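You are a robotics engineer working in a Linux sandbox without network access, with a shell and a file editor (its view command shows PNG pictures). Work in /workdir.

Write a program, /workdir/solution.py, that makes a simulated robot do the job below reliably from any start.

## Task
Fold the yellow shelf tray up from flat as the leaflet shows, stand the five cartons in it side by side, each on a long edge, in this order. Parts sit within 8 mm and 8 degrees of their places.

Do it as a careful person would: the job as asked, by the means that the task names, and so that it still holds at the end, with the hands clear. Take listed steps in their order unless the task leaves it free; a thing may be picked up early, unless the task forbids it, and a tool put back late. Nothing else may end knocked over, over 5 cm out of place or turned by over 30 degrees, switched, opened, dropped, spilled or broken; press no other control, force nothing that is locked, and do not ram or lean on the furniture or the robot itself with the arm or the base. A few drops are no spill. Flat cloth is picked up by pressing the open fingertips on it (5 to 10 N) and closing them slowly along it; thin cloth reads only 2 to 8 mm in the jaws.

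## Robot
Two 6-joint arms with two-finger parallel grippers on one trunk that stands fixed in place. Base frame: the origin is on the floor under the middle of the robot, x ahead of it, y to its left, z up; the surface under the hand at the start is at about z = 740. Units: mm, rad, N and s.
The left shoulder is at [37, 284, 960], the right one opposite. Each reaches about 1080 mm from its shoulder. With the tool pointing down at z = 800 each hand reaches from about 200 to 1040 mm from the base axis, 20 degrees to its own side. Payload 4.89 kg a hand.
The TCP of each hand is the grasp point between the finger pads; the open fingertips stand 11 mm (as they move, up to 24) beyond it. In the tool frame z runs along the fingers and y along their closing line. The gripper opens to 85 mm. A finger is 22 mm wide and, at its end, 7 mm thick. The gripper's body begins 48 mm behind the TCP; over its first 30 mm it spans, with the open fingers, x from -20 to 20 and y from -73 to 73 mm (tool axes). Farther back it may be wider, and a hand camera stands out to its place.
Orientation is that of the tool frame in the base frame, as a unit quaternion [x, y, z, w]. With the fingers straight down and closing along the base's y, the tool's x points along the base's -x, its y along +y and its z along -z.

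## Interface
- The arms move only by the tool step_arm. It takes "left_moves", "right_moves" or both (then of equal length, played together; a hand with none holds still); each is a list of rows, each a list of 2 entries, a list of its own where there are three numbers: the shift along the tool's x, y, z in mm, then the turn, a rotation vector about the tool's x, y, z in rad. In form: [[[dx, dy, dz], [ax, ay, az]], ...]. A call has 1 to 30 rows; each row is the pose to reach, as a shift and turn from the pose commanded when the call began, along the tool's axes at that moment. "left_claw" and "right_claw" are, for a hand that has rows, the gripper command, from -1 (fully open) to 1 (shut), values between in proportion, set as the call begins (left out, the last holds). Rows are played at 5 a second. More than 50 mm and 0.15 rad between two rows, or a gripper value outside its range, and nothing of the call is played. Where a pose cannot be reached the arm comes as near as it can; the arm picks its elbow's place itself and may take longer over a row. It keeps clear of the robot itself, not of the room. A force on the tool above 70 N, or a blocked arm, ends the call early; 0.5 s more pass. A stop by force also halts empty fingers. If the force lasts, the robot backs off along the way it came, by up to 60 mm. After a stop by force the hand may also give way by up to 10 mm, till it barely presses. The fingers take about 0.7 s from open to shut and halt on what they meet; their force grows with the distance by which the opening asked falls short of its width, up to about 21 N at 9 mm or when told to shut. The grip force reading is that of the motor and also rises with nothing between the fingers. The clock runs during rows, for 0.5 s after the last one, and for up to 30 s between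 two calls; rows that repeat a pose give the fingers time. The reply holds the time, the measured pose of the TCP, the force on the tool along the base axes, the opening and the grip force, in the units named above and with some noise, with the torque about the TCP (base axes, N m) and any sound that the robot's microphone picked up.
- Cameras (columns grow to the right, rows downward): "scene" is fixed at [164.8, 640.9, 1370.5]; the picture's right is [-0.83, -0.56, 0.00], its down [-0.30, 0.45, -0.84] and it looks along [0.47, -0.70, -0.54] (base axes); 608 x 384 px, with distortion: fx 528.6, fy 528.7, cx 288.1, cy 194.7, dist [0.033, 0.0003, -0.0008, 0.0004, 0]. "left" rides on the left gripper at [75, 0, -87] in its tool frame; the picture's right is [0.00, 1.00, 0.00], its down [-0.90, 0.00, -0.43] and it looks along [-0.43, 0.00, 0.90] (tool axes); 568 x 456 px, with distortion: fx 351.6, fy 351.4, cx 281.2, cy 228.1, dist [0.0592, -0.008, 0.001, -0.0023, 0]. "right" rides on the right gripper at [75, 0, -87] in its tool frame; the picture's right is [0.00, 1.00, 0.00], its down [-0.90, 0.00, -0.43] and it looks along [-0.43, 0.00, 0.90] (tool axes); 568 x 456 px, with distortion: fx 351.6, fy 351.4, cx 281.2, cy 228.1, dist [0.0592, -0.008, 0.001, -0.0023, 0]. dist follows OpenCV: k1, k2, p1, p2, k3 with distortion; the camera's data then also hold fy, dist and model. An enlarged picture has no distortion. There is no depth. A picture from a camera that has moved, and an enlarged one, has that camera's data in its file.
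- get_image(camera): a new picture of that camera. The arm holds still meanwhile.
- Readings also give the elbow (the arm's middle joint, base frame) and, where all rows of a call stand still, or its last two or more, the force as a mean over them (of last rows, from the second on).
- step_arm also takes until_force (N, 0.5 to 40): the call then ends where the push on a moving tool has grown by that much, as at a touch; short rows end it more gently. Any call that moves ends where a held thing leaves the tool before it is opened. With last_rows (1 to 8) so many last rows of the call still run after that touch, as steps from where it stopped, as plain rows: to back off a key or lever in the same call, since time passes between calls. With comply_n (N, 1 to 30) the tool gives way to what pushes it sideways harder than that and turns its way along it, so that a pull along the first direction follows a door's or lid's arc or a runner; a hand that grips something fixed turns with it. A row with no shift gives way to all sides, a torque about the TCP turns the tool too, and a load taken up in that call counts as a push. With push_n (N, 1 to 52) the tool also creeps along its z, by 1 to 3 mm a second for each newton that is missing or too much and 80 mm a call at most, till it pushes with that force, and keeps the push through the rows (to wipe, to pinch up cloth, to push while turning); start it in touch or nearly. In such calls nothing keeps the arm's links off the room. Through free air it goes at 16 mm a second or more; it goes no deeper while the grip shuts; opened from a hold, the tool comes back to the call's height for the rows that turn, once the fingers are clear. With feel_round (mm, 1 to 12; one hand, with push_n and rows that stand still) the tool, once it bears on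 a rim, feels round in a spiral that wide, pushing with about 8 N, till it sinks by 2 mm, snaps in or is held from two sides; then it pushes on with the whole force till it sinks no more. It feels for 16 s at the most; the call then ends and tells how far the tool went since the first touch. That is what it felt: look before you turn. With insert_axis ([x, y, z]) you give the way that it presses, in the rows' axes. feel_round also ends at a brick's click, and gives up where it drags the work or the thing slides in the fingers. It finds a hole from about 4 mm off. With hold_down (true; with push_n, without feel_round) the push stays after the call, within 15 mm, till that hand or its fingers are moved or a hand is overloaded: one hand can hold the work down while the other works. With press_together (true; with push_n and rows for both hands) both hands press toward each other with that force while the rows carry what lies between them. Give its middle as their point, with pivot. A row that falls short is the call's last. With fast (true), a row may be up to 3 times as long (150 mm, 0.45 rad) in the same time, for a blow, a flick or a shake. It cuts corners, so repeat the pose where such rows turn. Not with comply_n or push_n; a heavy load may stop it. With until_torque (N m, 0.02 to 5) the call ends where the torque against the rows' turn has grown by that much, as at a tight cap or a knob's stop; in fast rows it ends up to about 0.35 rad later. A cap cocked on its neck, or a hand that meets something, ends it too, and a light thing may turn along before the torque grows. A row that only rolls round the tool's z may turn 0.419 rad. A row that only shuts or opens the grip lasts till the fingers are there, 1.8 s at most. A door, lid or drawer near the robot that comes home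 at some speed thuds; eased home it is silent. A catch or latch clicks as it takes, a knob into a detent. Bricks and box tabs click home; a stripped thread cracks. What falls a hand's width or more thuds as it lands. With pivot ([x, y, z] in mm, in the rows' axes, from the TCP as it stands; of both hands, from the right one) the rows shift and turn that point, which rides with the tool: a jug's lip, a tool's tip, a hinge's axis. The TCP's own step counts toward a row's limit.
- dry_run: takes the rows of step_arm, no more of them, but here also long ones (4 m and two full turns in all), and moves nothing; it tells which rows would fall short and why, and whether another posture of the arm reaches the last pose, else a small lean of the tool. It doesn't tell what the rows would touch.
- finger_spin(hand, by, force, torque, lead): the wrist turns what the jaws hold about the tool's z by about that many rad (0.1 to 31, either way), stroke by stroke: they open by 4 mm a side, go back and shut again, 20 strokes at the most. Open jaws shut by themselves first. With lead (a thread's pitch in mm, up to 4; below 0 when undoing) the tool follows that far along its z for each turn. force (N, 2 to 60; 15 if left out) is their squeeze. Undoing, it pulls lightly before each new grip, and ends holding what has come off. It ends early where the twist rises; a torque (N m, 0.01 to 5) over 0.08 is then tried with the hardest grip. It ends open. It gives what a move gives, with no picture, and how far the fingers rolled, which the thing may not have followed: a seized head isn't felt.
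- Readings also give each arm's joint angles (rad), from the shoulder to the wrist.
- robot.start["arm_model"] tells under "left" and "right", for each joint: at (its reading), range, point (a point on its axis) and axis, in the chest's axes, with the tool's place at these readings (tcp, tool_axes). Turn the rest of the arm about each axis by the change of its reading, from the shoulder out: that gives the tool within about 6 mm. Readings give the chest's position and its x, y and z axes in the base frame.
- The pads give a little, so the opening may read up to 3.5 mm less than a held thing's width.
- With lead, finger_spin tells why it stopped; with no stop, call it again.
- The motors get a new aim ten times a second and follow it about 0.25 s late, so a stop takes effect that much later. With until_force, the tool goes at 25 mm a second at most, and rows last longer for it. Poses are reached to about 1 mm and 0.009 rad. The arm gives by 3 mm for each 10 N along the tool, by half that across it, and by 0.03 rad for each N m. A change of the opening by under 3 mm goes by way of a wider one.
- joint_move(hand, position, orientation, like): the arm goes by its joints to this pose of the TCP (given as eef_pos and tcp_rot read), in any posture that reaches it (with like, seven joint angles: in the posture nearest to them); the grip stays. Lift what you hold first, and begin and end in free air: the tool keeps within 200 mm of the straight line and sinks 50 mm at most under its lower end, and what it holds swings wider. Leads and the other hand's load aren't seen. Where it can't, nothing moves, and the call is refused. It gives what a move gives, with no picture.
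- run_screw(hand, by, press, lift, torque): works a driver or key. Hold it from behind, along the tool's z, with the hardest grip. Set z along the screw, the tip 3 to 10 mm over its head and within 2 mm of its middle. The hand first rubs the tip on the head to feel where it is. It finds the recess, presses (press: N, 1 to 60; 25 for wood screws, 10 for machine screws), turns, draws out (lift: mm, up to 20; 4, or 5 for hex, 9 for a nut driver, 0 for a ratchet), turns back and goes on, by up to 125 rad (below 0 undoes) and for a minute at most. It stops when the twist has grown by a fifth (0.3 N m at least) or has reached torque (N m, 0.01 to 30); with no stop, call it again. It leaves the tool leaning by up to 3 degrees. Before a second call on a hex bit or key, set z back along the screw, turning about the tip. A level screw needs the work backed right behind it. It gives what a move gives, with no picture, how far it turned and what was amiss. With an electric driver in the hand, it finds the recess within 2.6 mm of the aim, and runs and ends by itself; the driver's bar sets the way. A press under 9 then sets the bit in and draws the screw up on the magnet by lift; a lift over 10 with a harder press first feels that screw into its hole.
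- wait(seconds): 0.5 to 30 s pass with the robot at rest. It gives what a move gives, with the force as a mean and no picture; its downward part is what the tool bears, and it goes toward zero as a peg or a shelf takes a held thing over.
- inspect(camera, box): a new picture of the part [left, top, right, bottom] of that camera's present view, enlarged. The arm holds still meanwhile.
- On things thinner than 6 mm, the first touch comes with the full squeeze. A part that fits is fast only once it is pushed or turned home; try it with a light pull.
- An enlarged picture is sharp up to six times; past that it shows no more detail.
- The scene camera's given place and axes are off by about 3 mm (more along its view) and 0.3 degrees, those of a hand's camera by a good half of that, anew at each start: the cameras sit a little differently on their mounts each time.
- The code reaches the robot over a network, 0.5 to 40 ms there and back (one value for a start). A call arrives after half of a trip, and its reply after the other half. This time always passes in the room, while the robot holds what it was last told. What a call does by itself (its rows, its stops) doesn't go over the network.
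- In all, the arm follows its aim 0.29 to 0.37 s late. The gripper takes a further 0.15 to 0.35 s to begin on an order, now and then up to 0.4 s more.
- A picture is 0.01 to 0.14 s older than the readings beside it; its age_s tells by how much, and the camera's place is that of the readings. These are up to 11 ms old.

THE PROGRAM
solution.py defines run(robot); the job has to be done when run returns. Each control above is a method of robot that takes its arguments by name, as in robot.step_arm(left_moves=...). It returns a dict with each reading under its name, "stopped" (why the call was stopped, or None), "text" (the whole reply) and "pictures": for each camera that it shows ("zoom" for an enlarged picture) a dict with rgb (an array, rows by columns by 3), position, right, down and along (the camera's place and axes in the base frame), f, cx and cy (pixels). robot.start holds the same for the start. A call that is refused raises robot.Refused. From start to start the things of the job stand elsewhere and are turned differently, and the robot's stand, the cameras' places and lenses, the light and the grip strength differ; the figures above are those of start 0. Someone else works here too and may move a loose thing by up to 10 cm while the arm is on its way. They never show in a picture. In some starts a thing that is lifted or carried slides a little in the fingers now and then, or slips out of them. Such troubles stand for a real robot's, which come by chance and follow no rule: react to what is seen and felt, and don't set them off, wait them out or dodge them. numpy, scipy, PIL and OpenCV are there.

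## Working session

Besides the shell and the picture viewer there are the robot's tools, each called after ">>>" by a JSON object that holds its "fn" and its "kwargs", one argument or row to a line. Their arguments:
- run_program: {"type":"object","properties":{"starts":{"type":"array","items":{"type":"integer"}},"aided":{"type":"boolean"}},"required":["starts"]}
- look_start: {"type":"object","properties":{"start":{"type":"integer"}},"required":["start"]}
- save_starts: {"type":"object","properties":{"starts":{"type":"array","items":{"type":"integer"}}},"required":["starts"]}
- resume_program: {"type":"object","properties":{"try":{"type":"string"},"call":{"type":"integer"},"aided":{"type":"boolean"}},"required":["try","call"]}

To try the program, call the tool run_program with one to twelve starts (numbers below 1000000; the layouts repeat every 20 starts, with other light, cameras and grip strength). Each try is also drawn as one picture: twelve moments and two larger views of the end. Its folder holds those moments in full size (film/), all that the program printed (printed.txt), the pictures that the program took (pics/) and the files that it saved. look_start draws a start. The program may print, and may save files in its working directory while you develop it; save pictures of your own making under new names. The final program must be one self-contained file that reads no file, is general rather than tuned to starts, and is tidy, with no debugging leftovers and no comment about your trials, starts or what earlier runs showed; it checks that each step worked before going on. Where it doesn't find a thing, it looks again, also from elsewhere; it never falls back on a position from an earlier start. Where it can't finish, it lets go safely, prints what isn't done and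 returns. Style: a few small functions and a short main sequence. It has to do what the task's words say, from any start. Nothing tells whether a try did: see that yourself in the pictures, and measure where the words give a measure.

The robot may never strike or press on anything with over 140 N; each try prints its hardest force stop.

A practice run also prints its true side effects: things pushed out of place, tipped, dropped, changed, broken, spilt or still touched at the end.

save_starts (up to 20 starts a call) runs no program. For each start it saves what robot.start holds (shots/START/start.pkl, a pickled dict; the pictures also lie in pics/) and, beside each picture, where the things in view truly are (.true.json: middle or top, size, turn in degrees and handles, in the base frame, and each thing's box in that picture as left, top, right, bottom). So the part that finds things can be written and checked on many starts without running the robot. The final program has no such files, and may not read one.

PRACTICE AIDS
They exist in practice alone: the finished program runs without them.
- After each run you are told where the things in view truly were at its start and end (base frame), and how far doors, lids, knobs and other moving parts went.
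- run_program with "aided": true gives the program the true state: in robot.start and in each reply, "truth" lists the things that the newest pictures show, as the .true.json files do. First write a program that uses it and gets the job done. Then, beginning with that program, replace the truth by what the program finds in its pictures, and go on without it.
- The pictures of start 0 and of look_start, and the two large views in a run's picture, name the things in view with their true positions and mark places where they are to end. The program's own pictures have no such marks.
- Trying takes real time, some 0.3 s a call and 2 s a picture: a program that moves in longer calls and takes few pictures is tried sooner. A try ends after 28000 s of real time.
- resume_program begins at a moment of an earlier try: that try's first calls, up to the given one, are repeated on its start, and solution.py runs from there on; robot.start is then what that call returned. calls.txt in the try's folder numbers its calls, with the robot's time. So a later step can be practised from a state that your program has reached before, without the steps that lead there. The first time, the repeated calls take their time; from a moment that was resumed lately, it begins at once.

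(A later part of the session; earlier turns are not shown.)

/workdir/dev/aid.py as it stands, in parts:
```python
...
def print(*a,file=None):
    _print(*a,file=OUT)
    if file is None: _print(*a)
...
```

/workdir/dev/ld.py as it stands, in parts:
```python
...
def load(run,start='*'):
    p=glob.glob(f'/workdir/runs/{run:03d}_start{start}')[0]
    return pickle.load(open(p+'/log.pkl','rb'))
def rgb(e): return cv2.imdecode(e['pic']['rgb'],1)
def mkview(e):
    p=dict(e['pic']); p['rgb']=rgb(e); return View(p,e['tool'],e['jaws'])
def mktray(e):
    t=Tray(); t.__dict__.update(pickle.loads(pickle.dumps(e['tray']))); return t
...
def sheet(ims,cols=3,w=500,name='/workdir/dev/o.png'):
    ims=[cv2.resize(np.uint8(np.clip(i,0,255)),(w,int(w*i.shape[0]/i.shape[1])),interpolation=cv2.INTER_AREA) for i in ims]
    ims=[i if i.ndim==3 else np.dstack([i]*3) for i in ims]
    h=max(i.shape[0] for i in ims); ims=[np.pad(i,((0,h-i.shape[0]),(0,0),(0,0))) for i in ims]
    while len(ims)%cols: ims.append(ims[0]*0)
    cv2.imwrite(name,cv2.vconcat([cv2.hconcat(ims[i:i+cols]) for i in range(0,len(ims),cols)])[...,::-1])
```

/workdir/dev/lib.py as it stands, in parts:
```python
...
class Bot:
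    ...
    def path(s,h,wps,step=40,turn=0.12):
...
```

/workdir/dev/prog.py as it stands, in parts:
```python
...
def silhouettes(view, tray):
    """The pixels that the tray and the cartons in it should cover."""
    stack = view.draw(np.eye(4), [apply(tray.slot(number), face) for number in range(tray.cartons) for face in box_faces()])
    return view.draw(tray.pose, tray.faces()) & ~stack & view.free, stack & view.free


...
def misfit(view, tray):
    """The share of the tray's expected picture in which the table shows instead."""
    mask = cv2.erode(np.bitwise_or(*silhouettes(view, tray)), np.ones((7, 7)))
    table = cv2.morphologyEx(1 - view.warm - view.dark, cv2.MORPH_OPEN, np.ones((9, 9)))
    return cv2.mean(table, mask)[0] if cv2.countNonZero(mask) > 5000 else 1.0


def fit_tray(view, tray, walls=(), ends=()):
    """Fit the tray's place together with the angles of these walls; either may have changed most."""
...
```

>>> {"fn": "run_program", "kwargs": {
  "starts": [99,60,61,65,66,67,68,69],
  "aided": true
}}

```text
start 99: the program ran to its end; ended at 993 s after 487 calls; force stops 0; side effects: none; picture: runs/060_start99/film.png
truly, at the start (base frame, mm): yellow shelf tray middle [615.0, -15.0, 741.0], turned 114.0 degrees; sealed battery carton middle [634.0, 376.0, 800.0], turned 35.0 degrees; sealed battery carton middle [666.0, 330.0, 800.0], turned 35.0 degrees; sealed battery carton middle [698.0, 285.0, 800.0], turned 35.0 degrees; sealed battery carton middle [519.0, -304.0, 800.0], turned 13.0 degrees; sealed battery carton middle [531.0, -358.0, 800.0], turned 13.0 degrees; carton comb middle [666.0, 330.0, 755.0], turned -55.0 degrees; yellow shelf tray right front ear middle [634.0, 135.0, 741.0], turned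 to 0.0 degrees (shut 90.0, open 0.0); carton comb middle [525.0, -331.0, 755.0], turned -77.0 degrees; yellow shelf tray right inner wall middle [536.0, 158.0, 741.0], turned to -0.0 degrees (shut 90.0, open 0.0); yellow shelf tray right wall top middle [548.0, 132.0, 741.0], turned to -0.0 degrees (shut 90.0, open 0.0); yellow shelf tray left inner wall middle [693.0, -189.0, 741.0], turned to -0.0 degrees (shut 90.0, open 0.0); yellow shelf tray right outer wall middle [559.0, 107.0, 741.0], turned to 0.0 degrees (shut 90.0, open 0.0); yellow shelf tray left back ear middle [596.0, -166.0, 741.0], turned to 0.0 degrees (shut 90.0, open 0.0); yellow shelf tray left wall top middle [682.0, -163.0, 741.0], turned to -0.0 degrees (shut 90.0, open 0.0); yellow shelf tray left outer wall middle [670.0, -137.0, 741.0], turned to 0.0 degrees (shut 90.0, open 0.0)
truly, at the end (base frame, mm): yellow shelf tray middle [723.0, -15.0, 741.0], turned 90.0 degrees; sealed battery carton middle [725.0, -15.0, 796.0], turned -90.0 degrees; sealed battery carton middle [745.0, -14.0, 796.0], turned -90.0 degrees; sealed battery carton middle [766.0, -14.0, 796.0], turned -90.0 degrees; sealed battery carton middle [704.0, -14.0, 796.0], turned -90.0 degrees; sealed battery carton middle [683.0, -13.0, 796.0], turned -90.0 degrees; carton comb middle [525.0, -331.0, 755.0], turned -77.0 degrees; carton comb middle [666.0, 330.0, 755.0], turned -55.0 degrees; black plug middle [516.0, -601.0, 746.0], turned 179.0 degrees
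truly, parts that move: yellow shelf tray right front ear turns from 90 (shut) to 0 (open) degrees: 0 at the start, -58.6 to 154.2 on the way, 89.5 at the end; yellow shelf tray right inner wall turns from 90 (shut) to 0 (open) degrees: -0 at the start, -0 to 103.6 on the way, 91.4 at the end; yellow shelf tray right wall top turns from 90 (shut) to 0 (open) degrees: -0 at the start, -0 to 103 on the way, 87.8 at the end; yellow shelf tray left inner wall turns from 90 (shut) to 0 (open) degrees: -0 at the start, -0 to 104.8 on the way, 90.7 at the end; yellow shelf tray right outer wall turns from 90 (shut) to 0 (open) degrees: 0 at the start, -0.1 to 91 on the way, 89.5 at the end; yellow shelf tray left back ear turns from 90 (shut) to 0 (open) degrees: 0 at the start, -29.5 to 158.2 on the way, 89.5 at the end; yellow shelf tray left wall top turns from 90 (shut) to 0 (open) degrees: -0 at the start, -0 to 103 on the way, 89.4 at the end; yellow shelf tray left outer wall turns from 90 (shut) to 0 (open) degrees: 0 at the start, -0.1 to 90.9 on the way, 89.5 at the end
The tray is folded and holds the five cartons.

start 60: the program ran to its end; ended at 915 s after 456 calls; force stops 0; side effects: none; picture: runs/060_start60/film.png
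truly, at the start (base frame, mm): yellow shelf tray middle [591.0, -39.0, 741.0], turned 103.0 degrees; sealed battery carton middle [718.0, 324.0, 800.0], turned -33.0 degrees; sealed battery carton middle [688.0, 277.0, 800.0], turned -33.0 degrees; sealed battery carton middle [657.0, 230.0, 800.0], turned -33.0 degrees; sealed battery carton middle [648.0, -410.0, 800.0], turned -2.0 degrees; sealed battery carton middle [646.0, -466.0, 800.0], turned -2.0 degrees; carton comb middle [647.0, -438.0, 755.0], turned -92.0 degrees; yellow shelf tray right inner wall middle [548.0, 146.0, 741.0], turned to -0.0 degrees (shut 90.0, open 0.0); yellow shelf tray right wall top middle [554.0, 119.0, 741.0], turned to -0.0 degrees (shut 90.0, open 0.0); yellow shelf tray right outer wall middle [560.0, 92.0, 741.0], turned to 0.0 degrees (shut 90.0, open 0.0); yellow shelf tray right front ear middle [639.0, 105.0, 741.0], turned to 0.0 degrees (shut 90.0, open 0.0); yellow shelf tray right back ear middle [484.0, 69.0, 741.0], turned to 0.0 degrees (shut 90.0, open 0.0); leaflet middle [853.0, -164.0, 873.0], turned -86.0 degrees; yellow shelf tray left inner wall middle [635.0, -224.0, 741.0], turned to -0.0 degrees (shut 90.0, open 0.0); carton comb middle [688.0, 277.0, 755.0], turned -123.0 degrees; yellow shelf tray left wall top middle [628.0, -197.0, 741.0], turned to -0.0 degrees (shut 90.0, open 0.0)
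truly, at the end (base frame, mm): yellow shelf tray middle [574.0, -37.0, 741.0], turned 90.0 degrees; sealed battery carton middle [576.0, -36.0, 796.0], turned -90.0 degrees; sealed battery carton middle [596.0, -38.0, 796.0], turned -90.0 degrees; sealed battery carton middle [617.0, -35.0, 796.0], turned -90.0 degrees; sealed battery carton middle [555.0, -37.0, 796.0], turned -90.0 degrees; sealed battery carton middle [535.0, -35.0, 796.0], turned -90.0 degrees; carton comb middle [647.0, -438.0, 755.0], turned -92.0 degrees; carton comb middle [688.0, 277.0, 755.0], turned -123.0 degrees; yellow shelf tray right wall top middle [573.0, 69.0, 793.0], turned to 88.3 degrees (shut 90.0, open 0.0); yellow plug middle [626.0, -702.0, 746.0], turned 179.0 degrees; black plug middle [566.0, -701.0, 746.0], turned 179.0 degrees
truly, parts that move: yellow shelf tray right inner wall turns from 90 (shut) to 0 (open) degrees: -0 at the start, -0 to 105.1 on the way, 91.8 at the end; yellow shelf tray right wall top turns from 90 (shut) to 0 (open) degrees: -0 at the start, -0 to 103.7 on the way, 88.3 at the end; yellow shelf tray right outer wall turns from 90 (shut) to 0 (open) degrees: 0 at the start, 0 to 90.7 on the way, 89.5 at the end; yellow shelf tray right front ear turns from 90 (shut) to 0 (open) degrees: 0 at the start, -46.2 to 151.4 on the way, 89.5 at the end; yellow shelf tray right back ear turns from 90 (shut) to 0 (open) degrees: 0 at the start, -39.4 to 153.7 on the way, 89.5 at the end; yellow shelf tray left inner wall turns from 90 (shut) to 0 (open) degrees: -0 at the start, -0 to 102.4 on the way, 91.9 at the end; yellow shelf tray left wall top turns from 90 (shut) to 0 (open) degrees: -0 at the start, -0 to 103.2 on the way, 87.3 at the end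; yellow shelf tray left outer wall turns from 90 (shut) to 0 (open) degrees: 0 at the start, -0.1 to 90.5 on the way, 89.5 at the end
The tray is folded and holds the five cartons.

start 61: the program ran to its end; ended at 895 s after 461 calls; force stops 0; side effects: none; picture: runs/060_start61/film.png
truly, at the start (base frame, mm): yellow shelf tray middle [479.0, -46.0, 741.0], turned -85.0 degrees; sealed battery carton middle [538.0, 449.0, 800.0], turned 24.0 degrees; sealed battery carton middle [561.0, 398.0, 800.0], turned 24.0 degrees; sealed battery carton middle [584.0, 346.0, 800.0], turned 24.0 degrees; sealed battery carton middle [603.0, -286.0, 800.0], turned 20.0 degrees; sealed battery carton middle [622.0, -339.0, 800.0], turned 20.0 degrees; carton comb middle [612.0, -313.0, 755.0], turned -70.0 degrees; yellow shelf tray right back ear middle [571.0, -167.0, 741.0], turned to 0.0 degrees (shut 90.0, open 0.0); yellow shelf tray right inner wall middle [497.0, -235.0, 741.0], turned to -0.0 degrees (shut 90.0, open 0.0); yellow shelf tray right wall top middle [495.0, -207.0, 741.0], turned to -0.0 degrees (shut 90.0, open 0.0); yellow shelf tray right outer wall middle [492.0, -179.0, 741.0], turned to 0.0 degrees (shut 90.0, open 0.0); leaflet middle [791.0, 63.0, 873.0], turned -86.0 degrees; carton comb middle [561.0, 398.0, 755.0], turned -66.0 degrees; yellow shelf tray back wall middle [560.0, -38.0, 741.0], turned to -0.0 degrees (shut 90.0, open 0.0); yellow shelf tray right front ear middle [413.0, -182.0, 741.0], turned to 0.0 degrees (shut 90.0, open 0.0); yellow shelf tray left back ear middle [546.0, 91.0, 741.0], turned to 0.0 degrees (shut 90.0, open 0.0)
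truly, at the end (base frame, mm): sealed battery carton middle [467.0, -17.0, 796.0], turned -91.0 degrees; sealed battery carton middle [488.0, -16.0, 796.0], turned -91.0 degrees; sealed battery carton middle [508.0, -17.0, 796.0], turned -91.0 degrees; sealed battery carton middle [447.0, -17.0, 796.0], turned -91.0 degrees; sealed battery carton middle [423.0, -14.0, 796.0], turned -91.0 degrees; carton comb middle [612.0, -313.0, 755.0], turned -70.0 degrees; carton comb middle [561.0, 398.0, 755.0], turned -66.0 degrees; yellow shelf tray right wall top middle [463.0, -123.0, 793.0], turned to 87.8 degrees (shut 90.0, open 0.0); yellow shelf tray right outer wall middle [463.0, -125.0, 767.0], turned to 89.5 degrees (shut 90.0, open 0.0)
truly, parts that move: yellow shelf tray right back ear turns from 90 (shut) to 0 (open) degrees: 0 at the start, -48.6 to 155.8 on the way, 89.5 at the end; yellow shelf tray right inner wall turns from 90 (shut) to 0 (open) degrees: -0 at the start, -0 to 106.3 on the way, 92.3 at the end; yellow shelf tray right wall top turns from 90 (shut) to 0 (open) degrees: -0 at the start, -0 to 103 on the way, 87.8 at the end; yellow shelf tray right outer wall turns from 90 (shut) to 0 (open) degrees: 0 at the start, 0 to 91 on the way, 89.5 at the end; yellow shelf tray back wall turns from 90 (shut) to 0 (open) degrees: -0 at the start, -0 to 154.6 on the way, 91 at the end; yellow shelf tray right front ear turns from 90 (shut) to 0 (open) degrees: 0 at the start, -35.4 to 157.7 on the way, 89.7 at the end; yellow shelf tray left back ear turns from 90 (shut) to 0 (open) degrees: 0 at the start, -48.6 to 153 on the way, 89.5 at the end; yellow shelf tray front wall turns from 90 (shut) to 0 (open) degrees: -0 at the start, -0 to 151.6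 on the way, 90.2 at the end
The tray is folded and holds the five cartons.

start 65: the program ran to its end; ended at 1056 s after 523 calls; force stops 0; side effects: none; picture: runs/060_start65/film.png
truly, at the start (base frame, mm): yellow shelf tray middle [653.0, 11.0, 741.0], turned -116.0 degrees; sealed battery carton middle [710.0, 418.0, 800.0], turned 23.0 degrees; sealed battery carton middle [731.0, 366.0, 800.0], turned 23.0 degrees; sealed battery carton middle [753.0, 315.0, 800.0], turned 23.0 degrees; sealed battery carton middle [632.0, -310.0, 800.0], turned -12.0 degrees; sealed battery carton middle [621.0, -365.0, 800.0], turned -12.0 degrees; carton comb middle [731.0, 366.0, 755.0], turned -67.0 degrees; yellow shelf tray left inner wall middle [738.0, 181.0, 741.0], turned to -0.0 degrees (shut 90.0, open 0.0); yellow shelf tray left front ear middle [640.0, 162.0, 741.0], turned to -0.0 degrees (shut 90.0, open 0.0); yellow shelf tray left wall top middle [726.0, 156.0, 741.0], turned to -0.0 degrees (shut 90.0, open 0.0); yellow shelf tray left outer wall middle [713.0, 131.0, 741.0], turned to 0.0 degrees (shut 90.0, open 0.0); carton comb middle [626.0, -338.0, 755.0], turned -102.0 degrees; yellow shelf tray right back ear middle [667.0, -140.0, 741.0], turned to 0.0 degrees (shut 90.0, open 0.0); yellow shelf tray right inner wall middle [568.0, -159.0, 741.0], turned to -0.0 degrees (shut 90.0, open 0.0); yellow shelf tray right wall top middle [581.0, -134.0, 741.0], turned to -0.0 degrees (shut 90.0, open 0.0); yellow shelf tray right outer wall middle [594.0, -109.0, 741.0], turned to 0.0 degrees (shut 90.0, open 0.0)
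truly, at the end (base frame, mm): sealed battery carton middle [619.0, -27.0, 796.0], turned -91.0 degrees; sealed battery carton middle [640.0, -28.0, 796.0], turned -91.0 degrees; sealed battery carton middle [660.0, -29.0, 796.0], turned -91.0 degrees; sealed battery carton middle [599.0, -25.0, 796.0], turned -91.0 degrees; sealed battery carton middle [578.0, -24.0, 796.0], turned -91.0 degrees; carton comb middle [626.0, -338.0, 755.0], turned -102.0 degrees; carton comb middle [731.0, 366.0, 755.0], turned -67.0 degrees; yellow shelf tray right wall top middle [616.0, -134.0, 793.0], turned to 88.0 degrees (shut 90.0, open 0.0); yellow shelf tray right outer wall middle [616.0, -136.0, 767.0], turned to 89.5 degrees (shut 90.0, open 0.0); yellow plug middle [626.0, -602.0, 746.0], turned 179.0 degrees; black plug middle [566.0, -601.0, 746.0], turned 179.0 degrees
truly, parts that move: yellow shelf tray left inner wall turns from 90 (shut) to 0 (open) degrees: -0 at the start, -0 to 106.1 on the way, 92.1 at the end; yellow shelf tray left front ear turns from 90 (shut) to 0 (open) degrees: -0 at the start, -31 to 157.7 on the way, 89.5 at the end; yellow shelf tray left wall top turns from 90 (shut) to 0 (open) degrees: -0 at the start, -0 to 103.9 on the way, 88.3 at the end; yellow shelf tray left outer wall turns from 90 (shut) to 0 (open) degrees: 0 at the start, 0 to 90.7 on the way, 89.5 at the end; yellow shelf tray right back ear turns from 90 (shut) to 0 (open) degrees: 0 at the start, -48.7 to 150.3 on the way, 89.5 at the end; yellow shelf tray right inner wall turns from 90 (shut) to 0 (open) degrees: -0 at the start, -0 to 106.4 on the way, 91.2 at the end; yellow shelf tray right wall top turns from 90 (shut) to 0 (open) degrees: -0 at the start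, -0 to 103.8 on the way, 88 at the end; yellow shelf tray right outer wall turns from 90 (shut) to 0 (open) degrees: 0 at the start, -0.1 to 91.1 on the way, 89.5 at the end
Trouble: the end wall has not locked.
The tray is folded and holds the five cartons.

start 66: the program ran to its end; ended at 952 s after 484 calls; force stops 0; side effects: none; picture: runs/060_start66/film.png
truly, at the start (base frame, mm): yellow shelf tray middle [589.0, 5.0, 741.0], turned 49.0 degrees; sealed battery carton middle [569.0, 473.0, 800.0], turned -31.0 degrees; sealed battery carton middle [540.0, 425.0, 800.0], turned -31.0 degrees; sealed battery carton middle [512.0, 377.0, 800.0], turned -31.0 degrees; sealed battery carton middle [566.0, -245.0, 800.0], turned 3.0 degrees; sealed battery carton middle [569.0, -301.0, 800.0], turned 3.0 degrees; carton comb middle [540.0, 425.0, 755.0], turned -121.0 degrees; yellow shelf tray right back ear middle [614.0, 154.0, 741.0], turned to 0.0 degrees (shut 90.0, open 0.0); yellow shelf tray right inner wall middle [714.0, 148.0, 741.0], turned to -0.0 degrees (shut 90.0, open 0.0); yellow shelf tray right wall top middle [695.0, 127.0, 741.0], turned to -0.0 degrees (shut 90.0, open 0.0); yellow shelf tray right outer wall middle [677.0, 105.0, 741.0], turned to 0.0 degrees (shut 90.0, open 0.0); carton comb middle [567.0, -273.0, 755.0], turned -87.0 degrees; yellow shelf tray left front ear middle [564.0, -145.0, 741.0], turned to -0.0 degrees (shut 90.0, open 0.0); yellow shelf tray back wall middle [528.0, 58.0, 741.0], turned to -0.0 degrees (shut 90.0, open 0.0); yellow shelf tray left wall top middle [482.0, -118.0, 741.0], turned to -0.0 degrees (shut 90.0, open 0.0); yellow shelf tray left outer wall middle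 [501.0, -96.0, 741.0], turned to 0.0 degrees (shut 90.0, open 0.0)
truly, at the end (base frame, mm): sealed battery carton middle [518.0, 95.0, 796.0], turned -91.0 degrees; sealed battery carton middle [539.0, 96.0, 796.0], turned -91.0 degrees; sealed battery carton middle [559.0, 95.0, 796.0], turned -91.0 degrees; sealed battery carton middle [498.0, 95.0, 796.0], turned -91.0 degrees; sealed battery carton middle [476.0, 95.0, 796.0], turned -91.0 degrees; carton comb middle [567.0, -273.0, 755.0], turned -87.0 degrees; carton comb middle [540.0, 425.0, 755.0], turned -121.0 degrees; yellow shelf tray right wall top middle [518.0, 201.0, 793.0], turned to 88.0 degrees (shut 90.0, open 0.0); yellow shelf tray left wall top middle [515.0, -11.0, 793.0], turned to 87.6 degrees (shut 90.0, open 0.0); yellow shelf tray right outer wall middle [518.0, 203.0, 767.0], turned to 89.5 degrees (shut 90.0, open 0.0); yellow shelf tray right inner wall middle [518.0, 198.0, 768.0], turned to 91.2 degrees (shut 90.0, open 0.0)
truly, parts that move: yellow shelf tray right back ear turns from 90 (shut) to 0 (open) degrees: 0 at the start, -49 to 155.1 on the way, 89.5 at the end; yellow shelf tray right inner wall turns from 90 (shut) to 0 (open) degrees: -0 at the start, -0 to 105.7 on the way, 91.2 at the end; yellow shelf tray right wall top turns from 90 (shut) to 0 (open) degrees: -0 at the start, -0 to 104 on the way, 88 at the end; yellow shelf tray right outer wall turns from 90 (shut) to 0 (open) degrees: 0 at the start, -0.4 to 91 on the way, 89.5 at the end; yellow shelf tray left front ear turns from 90 (shut) to 0 (open) degrees: -0 at the start, -48.5 to 155.3 on the way, 89.5 at the end; yellow shelf tray back wall turns from 90 (shut) to 0 (open) degrees: -0 at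 the start, -0 to 154.6 on the way, 89.4 at the end; yellow shelf tray left wall top turns from 90 (shut) to 0 (open) degrees: -0 at the start, -0 to 103.4 on the way, 87.6 at the end; yellow shelf tray left outer wall turns from 90 (shut) to 0 (open) degrees: 0 at the start, -0.2 to 90.9 on the way, 89.5 at the end
The tray is folded and holds the five cartons.

start 67: the program ran to its end; ended at 459 s after 325 calls; force stops 0; side effects: none; picture: runs/060_start67/film.png
truly, at the start (base frame, mm): yellow shelf tray middle [706.0, -24.0, 741.0], turned -91.0 degrees; sealed battery carton middle [794.0, 347.0, 800.0], turned -8.0 degrees; sealed battery carton middle [786.0, 292.0, 800.0], turned -8.0 degrees; sealed battery carton middle [779.0, 236.0, 800.0], turned -8.0 degrees; sealed battery carton middle [663.0, -314.0, 800.0], turned -35.0 degrees; sealed battery carton middle [631.0, -360.0, 800.0], turned -35.0 degrees; carton comb middle [647.0, -337.0, 755.0], turned -125.0 degrees; yellow shelf tray right inner wall middle [701.0, -214.0, 741.0], turned to -0.0 degrees (shut 90.0, open 0.0); yellow shelf tray right wall top middle [702.0, -186.0, 741.0], turned to -0.0 degrees (shut 90.0, open 0.0); yellow shelf tray right outer wall middle [703.0, -158.0, 741.0], turned to 0.0 degrees (shut 90.0, open 0.0); yellow shelf tray right front ear middle [623.0, -152.0, 741.0], turned to 0.0 degrees (shut 90.0, open 0.0); yellow shelf tray right back ear middle [782.0, -155.0, 741.0], turned to 0.0 degrees (shut 90.0, open 0.0); yellow shelf tray front wall middle [625.0, -22.0, 741.0], turned to -0.0 degrees (shut 90.0, open 0.0); yellow shelf tray back wall middle [787.0, -26.0, 741.0], turned to -0.0 degrees (shut 90.0, open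 0.0); yellow shelf tray left front ear middle [629.0, 107.0, 741.0], turned to -0.0 degrees (shut 90.0, open 0.0)
truly, at the end (base frame, mm): yellow shelf tray middle [706.0, -24.0, 741.0], turned -91.0 degrees; sealed battery carton middle [794.0, 347.0, 800.0], turned -8.0 degrees; sealed battery carton middle [786.0, 292.0, 800.0], turned -8.0 degrees; sealed battery carton middle [779.0, 236.0, 800.0], turned -8.0 degrees; sealed battery carton middle [663.0, -314.0, 800.0], turned -35.0 degrees; sealed battery carton middle [631.0, -360.0, 800.0], turned -35.0 degrees; carton comb middle [647.0, -337.0, 755.0], turned -125.0 degrees; yellow shelf tray right inner wall middle [701.0, -214.0, 741.0], turned to -0.0 degrees (shut 90.0, open 0.0); carton comb middle [786.0, 292.0, 755.0], turned -98.0 degrees; yellow shelf tray right wall top middle [702.0, -186.0, 741.0], turned to -0.0 degrees (shut 90.0, open 0.0); yellow shelf tray right front ear middle [623.0, -152.0, 741.0], turned to 0.0 degrees (shut 90.0, open 0.0); yellow shelf tray left inner wall middle [710.0, 166.0, 741.0], turned to -0.0 degrees (shut 90.0, open 0.0); yellow shelf tray right outer wall middle [703.0, -158.0, 741.0], turned to 0.0 degrees (shut 90.0, open 0.0); yellow shelf tray left wall top middle [709.0, 138.0, 741.0], turned to -0.0 degrees (shut 90.0, open 0.0); yellow shelf tray left front ear middle [629.0, 107.0, 741.0], turned to -0.0 degrees (shut 90.0, open 0.0)
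truly, parts that move: yellow shelf tray right inner wall turns from 90 (shut) to 0 (open) degrees: -0 at the start, -0 to -0 on the way, -0 at the end; yellow shelf tray right wall top turns from 90 (shut) to 0 (open) degrees: -0 at the start, -0 to -0 on the way, -0 at the end; yellow shelf tray right outer wall turns from 90 (shut) to 0 (open) degrees: 0 at the start, 0 to 0 on the way, 0 at the end; yellow shelf tray right front ear turns from 90 (shut) to 0 (open) degrees: 0 at the start, 0 to 0 on the way, 0 at the end; yellow shelf tray right back ear turns from 90 (shut) to 0 (open) degrees: 0 at the start, 0 to 0 on the way, 0 at the end; yellow shelf tray front wall turns from 90 (shut) to 0 (open) degrees: -0 at the start, -0 to -0 on the way, -0 at the end; yellow shelf tray back wall turns from 90 (shut) to 0 (open) degrees: -0 at the start, -0 to -0 on the way, -0 at the end; yellow shelf tray left front ear turns from 90 (shut) to 0 (open) degrees: -0 at the start, -0 to -0 on the way, -0 at the end
Trouble: the tray does not look as it should.
Trouble: the tray does not look as it should.
Trouble: the tray does not look as it should.
Trouble: the tray does not look as it should.
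Trouble: the tray does not look as it should.
Trouble: the tray does not look as it should.
Not done: finding the things, the first long wall, the second long wall, the left ears, the right ears, the first end wall, the second end wall, carton 1, carton 2, carton 3, carton 4, carton 5.

start 68: the program ran to its end; ended at 935 s after 472 calls; force stops 0; side effects: none; picture: runs/060_start68/film.png
truly, at the start (base frame, mm): yellow shelf tray middle [519.0, 55.0, 741.0], turned -137.0 degrees; sealed battery carton middle [537.0, 418.0, 800.0], turned 15.0 degrees; sealed battery carton middle [551.0, 364.0, 800.0], turned 15.0 degrees; sealed battery carton middle [565.0, 310.0, 800.0], turned 15.0 degrees; sealed battery carton middle [600.0, -229.0, 800.0], turned -8.0 degrees; sealed battery carton middle [593.0, -284.0, 800.0], turned -8.0 degrees; carton comb middle [597.0, -256.0, 755.0], turned -98.0 degrees; carton comb middle [551.0, 364.0, 755.0], turned -75.0 degrees; yellow shelf tray right back ear middle [477.0, -91.0, 741.0], turned to 0.0 degrees (shut 90.0, open 0.0); yellow shelf tray back wall middle [574.0, -5.0, 741.0], turned to -0.0 degrees (shut 90.0, open 0.0); yellow shelf tray left inner wall middle [659.0, 184.0, 741.0], turned to -0.0 degrees (shut 90.0, open 0.0); yellow shelf tray left front ear middle [560.0, 201.0, 741.0], turned to -0.0 degrees (shut 90.0, open 0.0); yellow shelf tray left wall top middle [638.0, 165.0, 741.0], turned to -0.0 degrees (shut 90.0, open 0.0); yellow shelf tray left outer wall middle [617.0, 146.0, 741.0], turned to 0.0 degrees (shut 90.0, open 0.0); yellow shelf tray right outer wall middle [420.0, -36.0, 741.0], turned to 0.0 degrees (shut 90.0, open 0.0); yellow shelf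 tray right wall top middle [399.0, -55.0, 741.0], turned to -0.0 degrees (shut 90.0, open 0.0)
truly, at the end (base frame, mm): sealed battery carton middle [636.0, 110.0, 796.0], turned -91.0 degrees; sealed battery carton middle [656.0, 110.0, 796.0], turned -91.0 degrees; sealed battery carton middle [677.0, 110.0, 796.0], turned -91.0 degrees; sealed battery carton middle [615.0, 110.0, 796.0], turned -91.0 degrees; sealed battery carton middle [594.0, 111.0, 796.0], turned -91.0 degrees; carton comb middle [597.0, -256.0, 755.0], turned -98.0 degrees; carton comb middle [551.0, 364.0, 755.0], turned -75.0 degrees; yellow shelf tray left wall top middle [636.0, 215.0, 793.0], turned to 88.7 degrees (shut 90.0, open 0.0); yellow shelf tray left outer wall middle [636.0, 217.0, 767.0], turned to 89.5 degrees (shut 90.0, open 0.0); yellow shelf tray left inner wall middle [636.0, 212.0, 768.0], turned to 90.5 degrees (shut 90.0, open 0.0); yellow shelf tray right wall top middle [632.0, 4.0, 793.0], turned to 87.9 degrees (shut 90.0, open 0.0)
truly, parts that move: yellow shelf tray right back ear turns from 90 (shut) to 0 (open) degrees: 0 at the start, -55.6 to 150.4 on the way, 89.5 at the end; yellow shelf tray back wall turns from 90 (shut) to 0 (open) degrees: -0 at the start, -0 to 156.3 on the way, 91.1 at the end; yellow shelf tray left inner wall turns from 90 (shut) to 0 (open) degrees: -0 at the start, -0 to 105 on the way, 90.5 at the end; yellow shelf tray left front ear turns from 90 (shut) to 0 (open) degrees: -0 at the start, -27.8 to 155.5 on the way, 89.5 at the end; yellow shelf tray left wall top turns from 90 (shut) to 0 (open) degrees: -0 at the start, -0 to 103.8 on the way, 88.7 at the end; yellow shelf tray left outer wall turns from 90 (shut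) to 0 (open) degrees: 0 at the start, -0.1 to 91 on the way, 89.5 at the end; yellow shelf tray right outer wall turns from 90 (shut) to 0 (open) degrees: 0 at the start, 0 to 91 on the way, 89.5 at the end; yellow shelf tray right wall top turns from 90 (shut) to 0 (open) degrees: -0 at the start, -0 to 103.3 on the way, 87.9 at the end
The tray is folded and holds the five cartons.

start 69: the program ran to its end; ended at 944 s after 477 calls; force stops 0; side effects: none; picture: runs/060_start69/film.png
truly, at the start (base frame, mm): yellow shelf tray middle [583.0, -75.0, 741.0], turned -138.0 degrees; sealed battery carton middle [624.0, 380.0, 800.0], turned -33.0 degrees; sealed battery carton middle [594.0, 333.0, 800.0], turned -33.0 degrees; sealed battery carton middle [564.0, 285.0, 800.0], turned -33.0 degrees; sealed battery carton middle [573.0, -287.0, 800.0], turned 22.0 degrees; sealed battery carton middle [594.0, -339.0, 800.0], turned 22.0 degrees; carton comb middle [584.0, -313.0, 755.0], turned -68.0 degrees; carton comb middle [594.0, 333.0, 755.0], turned -123.0 degrees; yellow shelf tray right back ear middle [540.0, -221.0, 741.0], turned to 0.0 degrees (shut 90.0, open 0.0); yellow shelf tray back wall middle [637.0, -136.0, 741.0], turned to -0.0 degrees (shut 90.0, open 0.0); yellow shelf tray left front ear middle [626.0, 70.0, 741.0], turned to -0.0 degrees (shut 90.0, open 0.0); yellow shelf tray right outer wall middle [483.0, -165.0, 741.0], turned to 0.0 degrees (shut 90.0, open 0.0); yellow shelf tray right wall top middle [462.0, -184.0, 741.0], turned to -0.0 degrees (shut 90.0, open 0.0); yellow shelf tray right inner wall middle [442.0, -202.0, 741.0], turned to -0.0 degrees (shut 90.0, open 0.0); yellow shelf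 tray left inner wall middle [724.0, 52.0, 741.0], turned to -0.0 degrees (shut 90.0, open 0.0); yellow shelf tray left wall top middle [704.0, 33.0, 741.0], turned to -0.0 degrees (shut 90.0, open 0.0)
truly, at the end (base frame, mm): yellow shelf tray middle [493.0, 26.0, 741.0], turned -90.0 degrees; sealed battery carton middle [495.0, 27.0, 796.0], turned -90.0 degrees; sealed battery carton middle [515.0, 27.0, 796.0], turned -90.0 degrees; sealed battery carton middle [536.0, 27.0, 796.0], turned -90.0 degrees; sealed battery carton middle [474.0, 26.0, 796.0], turned -90.0 degrees; sealed battery carton middle [451.0, 26.0, 796.0], turned -90.0 degrees; carton comb middle [584.0, -313.0, 755.0], turned -68.0 degrees; carton comb middle [594.0, 333.0, 755.0], turned -123.0 degrees; yellow shelf tray left wall top middle [493.0, 131.0, 793.0], turned to 88.1 degrees (shut 90.0, open 0.0); yellow shelf tray right wall top middle [493.0, -80.0, 793.0], turned to 88.4 degrees (shut 90.0, open 0.0); yellow shelf tray left outer wall middle [493.0, 134.0, 767.0], turned to 89.5 degrees (shut 90.0, open 0.0); yellow shelf tray right outer wall middle [493.0, -82.0, 767.0], turned to 89.5 degrees (shut 90.0, open 0.0); yellow shelf tray left inner wall middle [493.0, 129.0, 768.0], turned to 91.1 degrees (shut 90.0, open 0.0); yellow shelf tray right inner wall middle [493.0, -78.0, 768.0], turned to 91.7 degrees (shut 90.0, open 0.0)
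truly, parts that move: yellow shelf tray right back ear turns from 90 (shut) to 0 (open) degrees: 0 at the start, -54.8 to 151.2 on the way, 89.5 at the end; yellow shelf tray back wall turns from 90 (shut) to 0 (open) degrees: -0 at the start, -0 to 156.1 on the way, 91.1 at the end; yellow shelf tray left front ear turns from 90 (shut) to 0 (open) degrees: -0 at the start, -44.5 to 155.8 on the way, 89.5 at the end; yellow shelf tray right outer wall turns from 90 (shut) to 0 (open) degrees: 0 at the start, -0.1 to 90.9 on the way, 89.5 at the end; yellow shelf tray right wall top turns from 90 (shut) to 0 (open) degrees: -0 at the start, -0 to 103.6 on the way, 88.4 at the end; yellow shelf tray right inner wall turns from 90 (shut) to 0 (open) degrees: -0 at the start, -0 to 93.3 on the way, 91.7 at the end; yellow shelf tray left inner wall turns from 90 (shut) to 0 (open) degrees: -0 at the start, -0 to 104.9 on the way, 91.1 at the end; yellow shelf tray left wall top turns from 90 (shut) to 0 (open) degrees: -0 at the start, -0 to 104.1 on the way, 88.1 at the end
The tray is folded and holds the five cartons.
```

```bash
cd /workdir; cut -c1-220 runs/060_start65/dev.txt | grep -B2 -A3 Trouble; grep -n "fold_end" runs/060_start65/trace.txt | grep "lock_end\|crease_ridge\|roll" | cut -c1-150 | head -50; python - <<'E'
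import sys; sys.path.insert(0,'/workdir/dev')
from ld import *
L=load(60,67)
for e in L[:8]: print(e['clock'],e['label'],e['up'],e['tray']['place'])
ims=[]
for i in (0,1,2):
    v=mkview(L[i]); ims+= [v.rgb]
t=mktray(L[2]); v=mkview(L[2]); fit_tray(v,t); print(t.place,misfit(v,t),v.grey)
ims+=[v.warm*255,v.dark*255,silhouettes(v,t)[0]*255]
sheet(ims)
E
```

```text
STOP stopped in row 8 (right hand): the force on the tool changed by as much as was asked; the  ['nudge', 'lock_end']
530 tray [657.   14.   89.4] err [-1.   2.  -0.1] walls [87.5 90.8] ends [  0.   0.  48. 111.] ears [96, 93, 97, 87] clicks 0 | bw=91 fw=87 lbe=90 lfe=94 rbe=89 rfe=97 riw=57 row=52 rwt=54
Trouble: the end wall has not locked.
544 tray [656.8  13.7  89.3] err [-1.2  1.7 -0.2] walls [88.  90.8] ends [  0.   0.  48. 110.] ears [96, 93, 97, 87] clicks 0 | bw=91 fw=87 lbe=90 lfe=94 rbe=89 rfe=97 riw=57 row=52 rwt=54
622 tray [658.5  11.7  88.9] err [-1.5  0.7 -0.2] walls [88.5 90. ] ends [  0.   0.  89. 180.] ears [93, 105, 97, 87] clicks 2 | bw=90 fw=87 lbe=90 lfe=94 rbe=90 rfe=90 riw=92 row=90 rwt=89
656 tray [604.5 -30.   90.2] err [-1.5 -1.   0.2] walls [91. 90.] ends [  0.   0.  90. 180.] ears [94, 91, 97, 87] clicks 2 | bw=90 fw=90 lbe=90 lfe=94 rbe=90 rfe=90 riw=92 row=90 rwt=88
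140:464 right crease_ridge/fold_end/close_end/persist p=[ 653.6 -105.3   81.3] f=[0.3, -2.1, -0.2] w=0.0 c=0 g=17.0 ow=0.3
141:467 right crease_ridge/fold_end/close_end/persist p=[654.  -95.1  77.6] f=[-2.0, -6.5, 11.1] w=0.0 c=0 g=17.3 ow=0.3
142:476 right crease_ridge/fold_end/close_end/persist p=[ 653.1 -106.3   85.4] f=[-0.4, 0.3, 0.9] w=0.0 c=0 g=21.7 ow=0.3
143:478 right roll_inner_wall/fold_end/close_end/persist p=[ 654.5 -126.1   85.5] f=[-0.2, -0.6, 0.4] w=39.9 c=0 g=0.0 ow=0.3
144:482 right roll_inner_wall/fold_end/close_end/persist p=[654.1 -76.3  48.2] f=[1.6, -1.7, 2.6] w=40.6 c=0 g=1.2 ow=0.3
145:486 right lock_end/fold_end/close_end/persist p=[654.3 -81.8  46.5] f=[-1.2, -4.5, 3.9] w=29.0 c=0 g=3.7 ow=0.3
146:489 right lock_end/fold_end/close_end/persist p=[654.8 -85.5  41.7] f=[-1.6, -3.3, 4.4] w=22.4 c=0 g=2.8 ow=0.3
147:490 right lock_end/fold_end/close_end/persist p=[654.9 -88.4  41.2] f=[-2.6, -2.0, 4.9] w=17.6 c=0 g=12.5 ow=0.3
148:492 right lock_end/fold_end/close_end/persist p=[655.  -90.4  41.6] f=[-2.8, 3.5, 7.3] w=14.7 c=0 g=26.7 ow=0.3
149:494 right lock_end/fold_end/close_end p=[655.1 -91.1  41.4] f=[-0.2, -0.4, -0.4] w=13.9 c=0 g=0.1 ow=0.3
150:496 right lock_end/fold_end/close_end p=[654.4 -91.8  54.6] f=[0.0, -0.4, 0.0] w=13.9 c=0 g=0.0 ow=0.3
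151:497 right lock_end/fold_end/close_end p=[654.6 -92.3  54.2] f=[-1.7, -2.0, 0.0] w=9.0 c=0 g=15.9 ow=0.3
152:499 right lock_end/fold_end/close_end p=[654.7 -92.4  53.9] f=[-3.1, -1.7, 1.3] w=9.0 c=0 g=15.3 ow=0.3
153:501 right lock_end/fold_end/close_end p=[654.9 -91.6  53.5] f=[0.1, 1.0, 0.1] w=14.1 c=0 g=0.6 ow=0.3
154:502 right lock_end/fold_end/close_end p=[653.9 -91.7  69.4] f=[-0.3, -0.8, -1.3] w=14.7 c=0 g=1.6 ow=0.3
155:504 right lock_end/fold_end/close_end p=[654.5 -92.7  69.9] f=[-1.6, -2.3, 1.1] w=7.5 c=0 g=20.7 ow=0.3
156:506 right lock_end/fold_end/close_end p=[654.6 -92.7  69.8] f=[-2.7, 0.0, 0.2] w=7.5 c=0 g=20.7 ow=0.3
157:509 right lock_end/fold_end/close_end p=[655.5 -93.   70.2] f=[-1.4, -1.2, 0.7] w=13.8 c=0 g=0.5 ow=0.3
158:510 right lock_end/fold_end/close_end p=[655.9 -91.5  85.4] f=[0.5, -0.2, 0.4] w=13.5 c=0 g=0.1 ow=0.3
159:511 right lock_end/fold_end/close_end p=[655.5 -91.6  84.8] f=[-1.4, 0.7, -0.4] w=3.7 c=0 g=0.1 ow=0.3
160:514 right lock_end/fold_end/close_end p=[655.8 -90.7  77.9] f=[-6.9, 0.8, 18.9] w=3.7 c=0 g=0.0 ow=0.3
161:517 right lock_end/fold_end/close_end p=[656.5 -91.2  79. ] f=[0.0, -1.2, 1.7] w=22.7 c=0 g=0.2 ow=0.3
162:518 right back_off/lock_end/fold_end/close_end p=[656.4 -92.3 128.8] f=[-0.3, 0.1, -0.5] w=22.7 c=0 g=0.0 ow=0.3
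179:573 right crease_ridge/fold_end/close_end/persist p=[ 654.9 -106.    81.8] f=[-0.2, 0.3, 1.3] w=0.0 c=0 g=21.8 ow=0.0
180:575 right crease_ridge/fold_end/close_end/persist p=[655.8 -95.   78. ] f=[-1.9, -4.5, 10.3] w=0.0 c=0 g=16.8 ow=0.0
181:585 right crease_ridge/fold_end/close_end/persist p=[ 655.2 -106.5   85.9] f=[0.6, 0.7, -0.9] w=0.0 c=0 g=22.1 ow=0.0
182:586 right roll_inner_wall/fold_end/close_end/persist p=[ 654.7 -126.2   85.5] f=[0.8, 0.4, 0.3] w=40.0 c=0 g=0.0 ow=0.0
183:591 right roll_inner_wall/fold_end/close_end/persist p=[655.1 -77.1  47.2] f=[-0.9, -1.3, 0.5] w=40.6 c=0 g=0.9 ow=0.0
184:592 right lock_end/fold_end/close_end/persist p=[655.4 -81.7  47.1] f=[1.1, -2.1, 1.9] w=30.8 c=0 g=1.6 ow=0.0
185:594 right lock_end/fold_end/close_end/persist p=[655.8 -86.2  39.6] f=[-0.6, -5.5, 1.8] w=21.7 c=0 g=2.7 ow=0.0
186:596 right lock_end/fold_end/close_end/persist p=[655.7 -90.1  40. ] f=[0.3, -4.4, 5.4] w=14.3 c=0 g=5.4 ow=0.0
187:597 right lock_end/fold_end/close_end/persist p=[655.7 -94.2  40. ] f=[-0.3, -6.0, 6.2] w=6.7 c=0 g=19.8 ow=0.0
188:599 right lock_end/fold_end/close_end p=[656.  -94.1  40. ] f=[0.1, 0.4, 0.0] w=14.5 c=0 g=0.1 ow=0.0
189:602 right lock_end/fold_end/close_end p=[655.7 -93.4  52.9] f=[-0.5, -0.2, -0.3] w=14.5 c=0 g=0.1 ow=0.0
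190:604 right lock_end/fold_end/close_end p=[655.5 -94.2  52.5] f=[-0.7, -2.4, 0.3] w=6.1 c=0 g=8.8 ow=0.0
191:606 right lock_end/fold_end/close_end p=[656.3 -94.   43.8] f=[-0.6, -3.8, 14.2] w=6.1 c=2 g=9.5 ow=0.0
192:610 right lock_end/fold_end/close_end p=[656.7 -93.4  44.1] f=[0.4, 0.1, -0.3] w=21.8 c=2 g=0.0 ow=0.0
193:611 right back_off/lock_end/fold_end/close_end p=[654.8 -91.8  97.8] f=[-0.1, 0.1, -0.6] w=21.8 c=2 g=0.0 ow=0.0
225:717 left crease_ridge/fold_end/close_end/persist p=[603.1  89.   81.8] f=[0.5, 0.9, -0.4] w=0.3 c=2 g=17.1 ow=0.0
226:719 left crease_ridge/fold_end/close_end/persist p=[604.2  77.2  77.7] f=[-1.6, 5.1, 10.0] w=0.3 c=2 g=17.1 ow=0.0
227:729 left crease_ridge/fold_end/close_end/persist p=[603.3  89.1  85.2] f=[-0.2, 0.4, 0.0] w=0.3 c=2 g=21.2 ow=0.0
228:731 left roll_inner_wall/fold_end/close_end/persist p=[603.4 109.2  85.7] f=[0.2, 0.4, 0.4] w=40.2 c=2 g=0.0 ow=0.0
229:735 left roll_inner_wall/fold_end/close_end/persist p=[603.9  60.1  46.8] f=[0.1, 0.0, 2.4] w=40.2 c=2 g=0.2 ow=0.0
230:736 left lock_end/fold_end/close_end/persist p=[604.   64.4  46.2] f=[1.4, 0.2, 2.0] w=30.3 c=2 g=0.8 ow=0.0
231:739 left lock_end/fold_end/close_end/persist p=[605.2  69.3  39.2] f=[-0.8, 0.5, 2.1] w=20.5 c=2 g=1.0 ow=0.0
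232:741 left lock_end/fold_end/close_end/persist p=[604.9  71.7  38.4] f=[1.1, -2.6, 3.2] w=17.3 c=2 g=11.5 ow=0.0
233:743 left lock_end/fold_end/close_end/persist p=[604.4  76.7  38.9] f=[2.6, 2.6, 7.5] w=6.4 c=2 g=19.2 ow=0.0
234:745 left lock_end/fold_end/close_end p=[604.5  76.8  39. ] f=[0.3, 0.0, 0.2] w=14.6 c=2 g=0.1 ow=0.0
235:746 left lock_end/fold_end/close_end p=[604.2  77.   53.3] f=[-0.9, -0.7, 0.5] w=14.6 c=2 g=0.1 ow=0.0
236:748 left lock_end/fold_end/close_end p=[604.4  76.5  52.8] f=[1.3, 1.2, 0.5] w=6.3 c=2 g=8.9 ow=0.0
6.9 survey look_around None
8.5 survey look_around None
14.6 find_tray find_tray [706.4 -23.2  88.9]
21.1 survey find_tray [707.4 -24.9  88.9]
22.6 survey find_tray [707.4 -24.9  88.9]
28.7 find_tray find_tray [706.3 -23.2  88.8]
35.0 survey find_tray [707.3 -25.2  88.6]
36.2 survey find_tray [707.3 -25.2  88.6]
[707.4 -24.9  88.9] 0.06882288871650542 92.12503
```

View /workdir/dev/o.png

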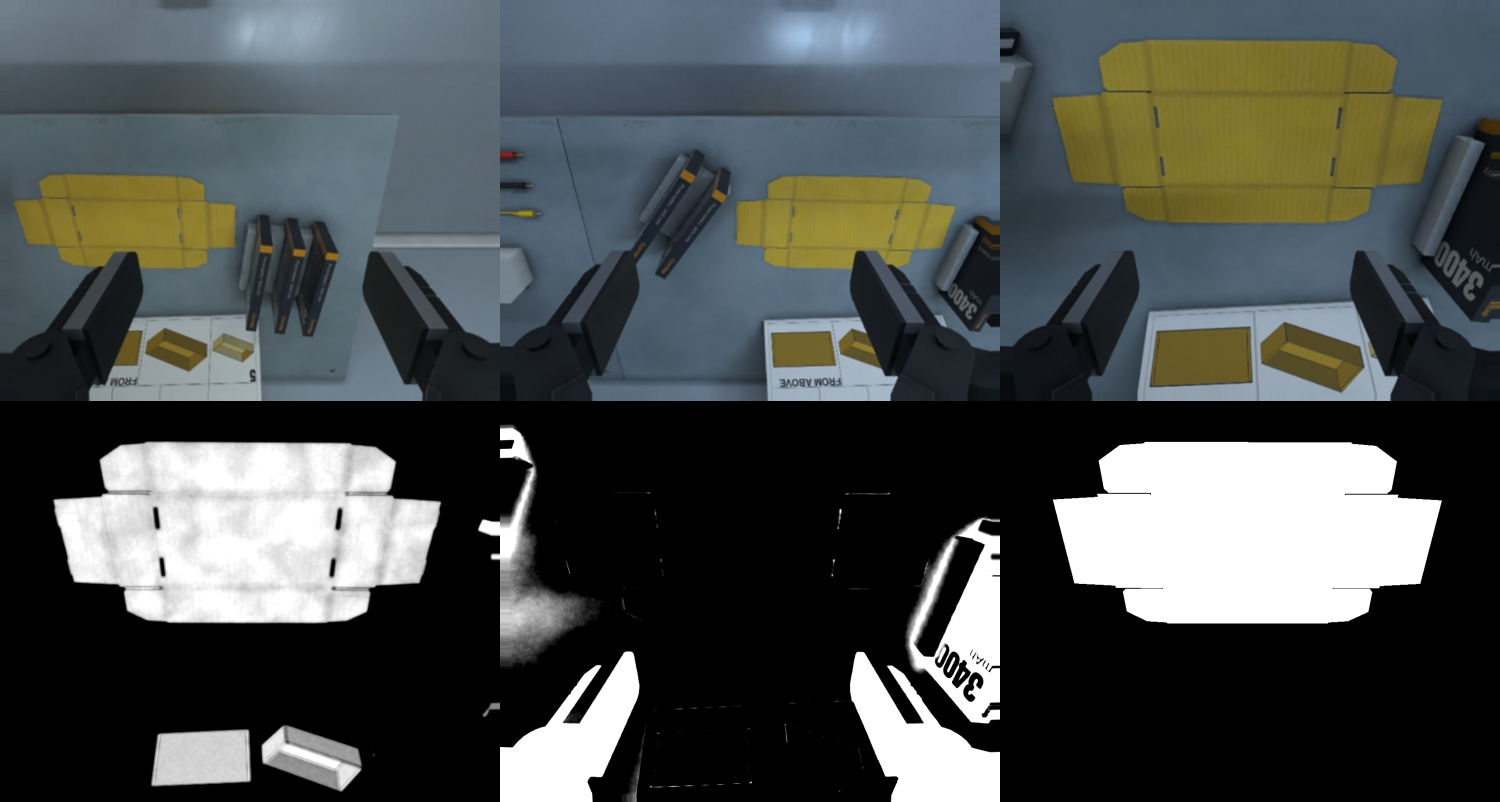

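```bash
cd /workdir; cat > dev/q2.py <<'E'
import sys; sys.path.insert(0,'/workdir/dev')
from ld import *
import os
seen=set()
for p in sorted(glob.glob('/workdir/runs/0[3-9]*/log.pkl')):
    s=int(p.split('start')[1].split('/')[0])
    if s in seen: continue
    L=pickle.load(open(p,'rb'))
    if len(L)<5 or L[0].get('label')!='survey' or 'pic' not in L[0]: continue
    seen.add(s); out=[]
    for e in L[:2]:
        v=mkview(e); raw=cv2.GaussianBlur(np.float32(rgb(e)),(0,0),1)
        w=(raw[...,0]-raw[...,2])/(raw[...,0]+raw[...,2]+30)
        tab=np.percentile(raw[w<.15],60,axis=0); tr=np.median(raw[w>.28],axis=0)
        n=tr*128/tab
        out.append(f"{tab.round()} {tr.round()} w {np.median(w[w>.28]):.2f} -> {(n[0]-n[2])/(n[0]+n[2]+30):.2f}")
    print(s,' | '.join(out))
E
OMP_NUM_THREADS=1 python dev/q2.py
```

```text
40 [ 98. 103. 101.] [138. 111.  34.] w 0.51 -> 0.54 | [108. 114. 111.] [161. 129.  42.] w 0.51 -> 0.53
41 [106. 121. 129.] [161. 139.  51.] w 0.45 -> 0.52 | [108. 115. 116.] [177. 143.  50.] w 0.49 -> 0.52
42 [129. 146. 155.] [181. 155.  57.] w 0.46 -> 0.51 | [107. 127. 133.] [158. 143.  52.] w 0.44 -> 0.52
43 [ 98. 105. 107.] [135. 109.  37.] w 0.49 -> 0.53 | [101. 103. 102.] [162. 124.  42.] w 0.51 -> 0.53
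44 [113. 125. 130.] [165. 138.  49.] w 0.48 -> 0.52 | [100. 104. 102.] [157. 124.  41.] w 0.51 -> 0.53
45 [ 98. 101.  98.] [134. 107.  33.] w 0.51 -> 0.53 | [105. 114. 112.] [159. 132.  44.] w 0.49 -> 0.53
46 [112. 120. 120.] [159. 127.  43.] w 0.50 -> 0.53 | [ 95. 105. 107.] [144. 120.  42.] w 0.47 -> 0.53
62 [107. 115. 123.] [150. 121.  44.] w 0.47 -> 0.52 | [121. 142. 157.] [180. 159.  63.] w 0.42 -> 0.51
63 [103. 117. 118.] [151. 129.  44.] w 0.47 -> 0.53 | [102. 108. 106.] [162. 129.  43.] w 0.50 -> 0.53
64 [103. 111. 108.] [145. 118.  38.] w 0.50 -> 0.53 | [84. 91. 89.] [134. 108.  34.] w 0.50 -> 0.54
47 [126. 129. 126.] [187. 148.  50.] w 0.52 -> 0.52 | [89. 91. 86.] [150. 117.  37.] w 0.52 -> 0.54
48 [ 91. 100. 107.] [133. 110.  39.] w 0.46 -> 0.53 | [78. 87. 91.] [127. 105.  37.] w 0.47 -> 0.54
49 [136. 148. 150.] [191. 158.  55.] w 0.49 -> 0.51 | [107. 120. 124.] [162. 137.  49.] w 0.47 -> 0.52
50 [109. 102.  91.] [161. 116.  33.] w 0.57 -> 0.54 | [107. 111. 104.] [169. 132.  42.] w 0.52 -> 0.53
51 [114. 125. 128.] [154. 129.  45.] w 0.48 -> 0.52 | [79. 89. 90.] [125. 104.  34.] w 0.48 -> 0.54
52 [116. 125. 130.] [165. 139.  50.] w 0.47 -> 0.51 | [113. 124. 129.] [178. 149.  55.] w 0.47 -> 0.52
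53 [111. 122. 125.] [157. 131.  45.] w 0.48 -> 0.52 | [118. 126. 122.] [177. 144.  48.] w 0.51 -> 0.52
54 [108. 112. 114.] [150. 121.  41.] w 0.50 -> 0.52 | [ 98. 105. 104.] [155. 125.  42.] w 0.50 -> 0.53
55 [108. 124. 131.] [147. 126.  45.] w 0.46 -> 0.52 | [ 92. 104. 107.] [140. 117.  41.] w 0.47 -> 0.53
56 [123. 134. 134.] [161. 133.  45.] w 0.49 -> 0.52 | [107. 121. 118.] [164. 141.  47.] w 0.49 -> 0.53
57 [114. 118. 118.] [167. 132.  44.] w 0.51 -> 0.53 | [100. 106. 105.] [154. 123.  41.] w 0.50 -> 0.53
58 [128. 134. 134.] [170. 138.  46.] w 0.50 -> 0.52 | [104. 118. 121.] [169. 146.  51.] w 0.47 -> 0.53
59 [ 97. 105. 106.] [134. 109.  36.] w 0.49 -> 0.53 | [79. 87. 85.] [123. 100.  31.] w 0.49 -> 0.55
79 [122. 133. 132.] [165. 139.  46.] w 0.49 -> 0.52 | [118. 128. 124.] [179. 148.  49.] w 0.50 -> 0.53
60 [132. 139. 138.] [183. 150.  50.] w 0.50 -> 0.52 | [119. 130. 128.] [172. 144.  48.] w 0.49 -> 0.52
61 [103. 117. 116.] [148. 127.  42.] w 0.48 -> 0.53 | [ 94. 103.  98.] [161. 132.  42.] w 0.51 -> 0.54
65 [148. 162. 173.] [204. 174.  65.] w 0.46 -> 0.50 | [110. 120. 121.] [170. 142.  50.] w 0.48 -> 0.52
66 [135. 149. 150.] [178. 150.  52.] w 0.48 -> 0.51 | [113. 124. 125.] [171. 143.  50.] w 0.48 -> 0.52
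67 [ 94. 108. 118.] [135. 119.  44.] w 0.43 -> 0.52 | [ 83. 101. 116.] [144. 131.  53.] w 0.40 -> 0.52
68 [119. 136. 144.] [169. 145.  54.] w 0.45 -> 0.51 | [ 90.  98. 103.] [150. 123.  44.] w 0.47 -> 0.53
69 [ 96. 100.  97.] [130. 103.  31.] w 0.51 -> 0.54 | [110. 123. 123.] [170. 141.  49.] w 0.49 -> 0.52
99 [ 97. 106. 111.] [128. 105.  36.] w 0.47 -> 0.53 | [ 94. 108. 111.] [141. 120.  42.] w 0.46 -> 0.53
```

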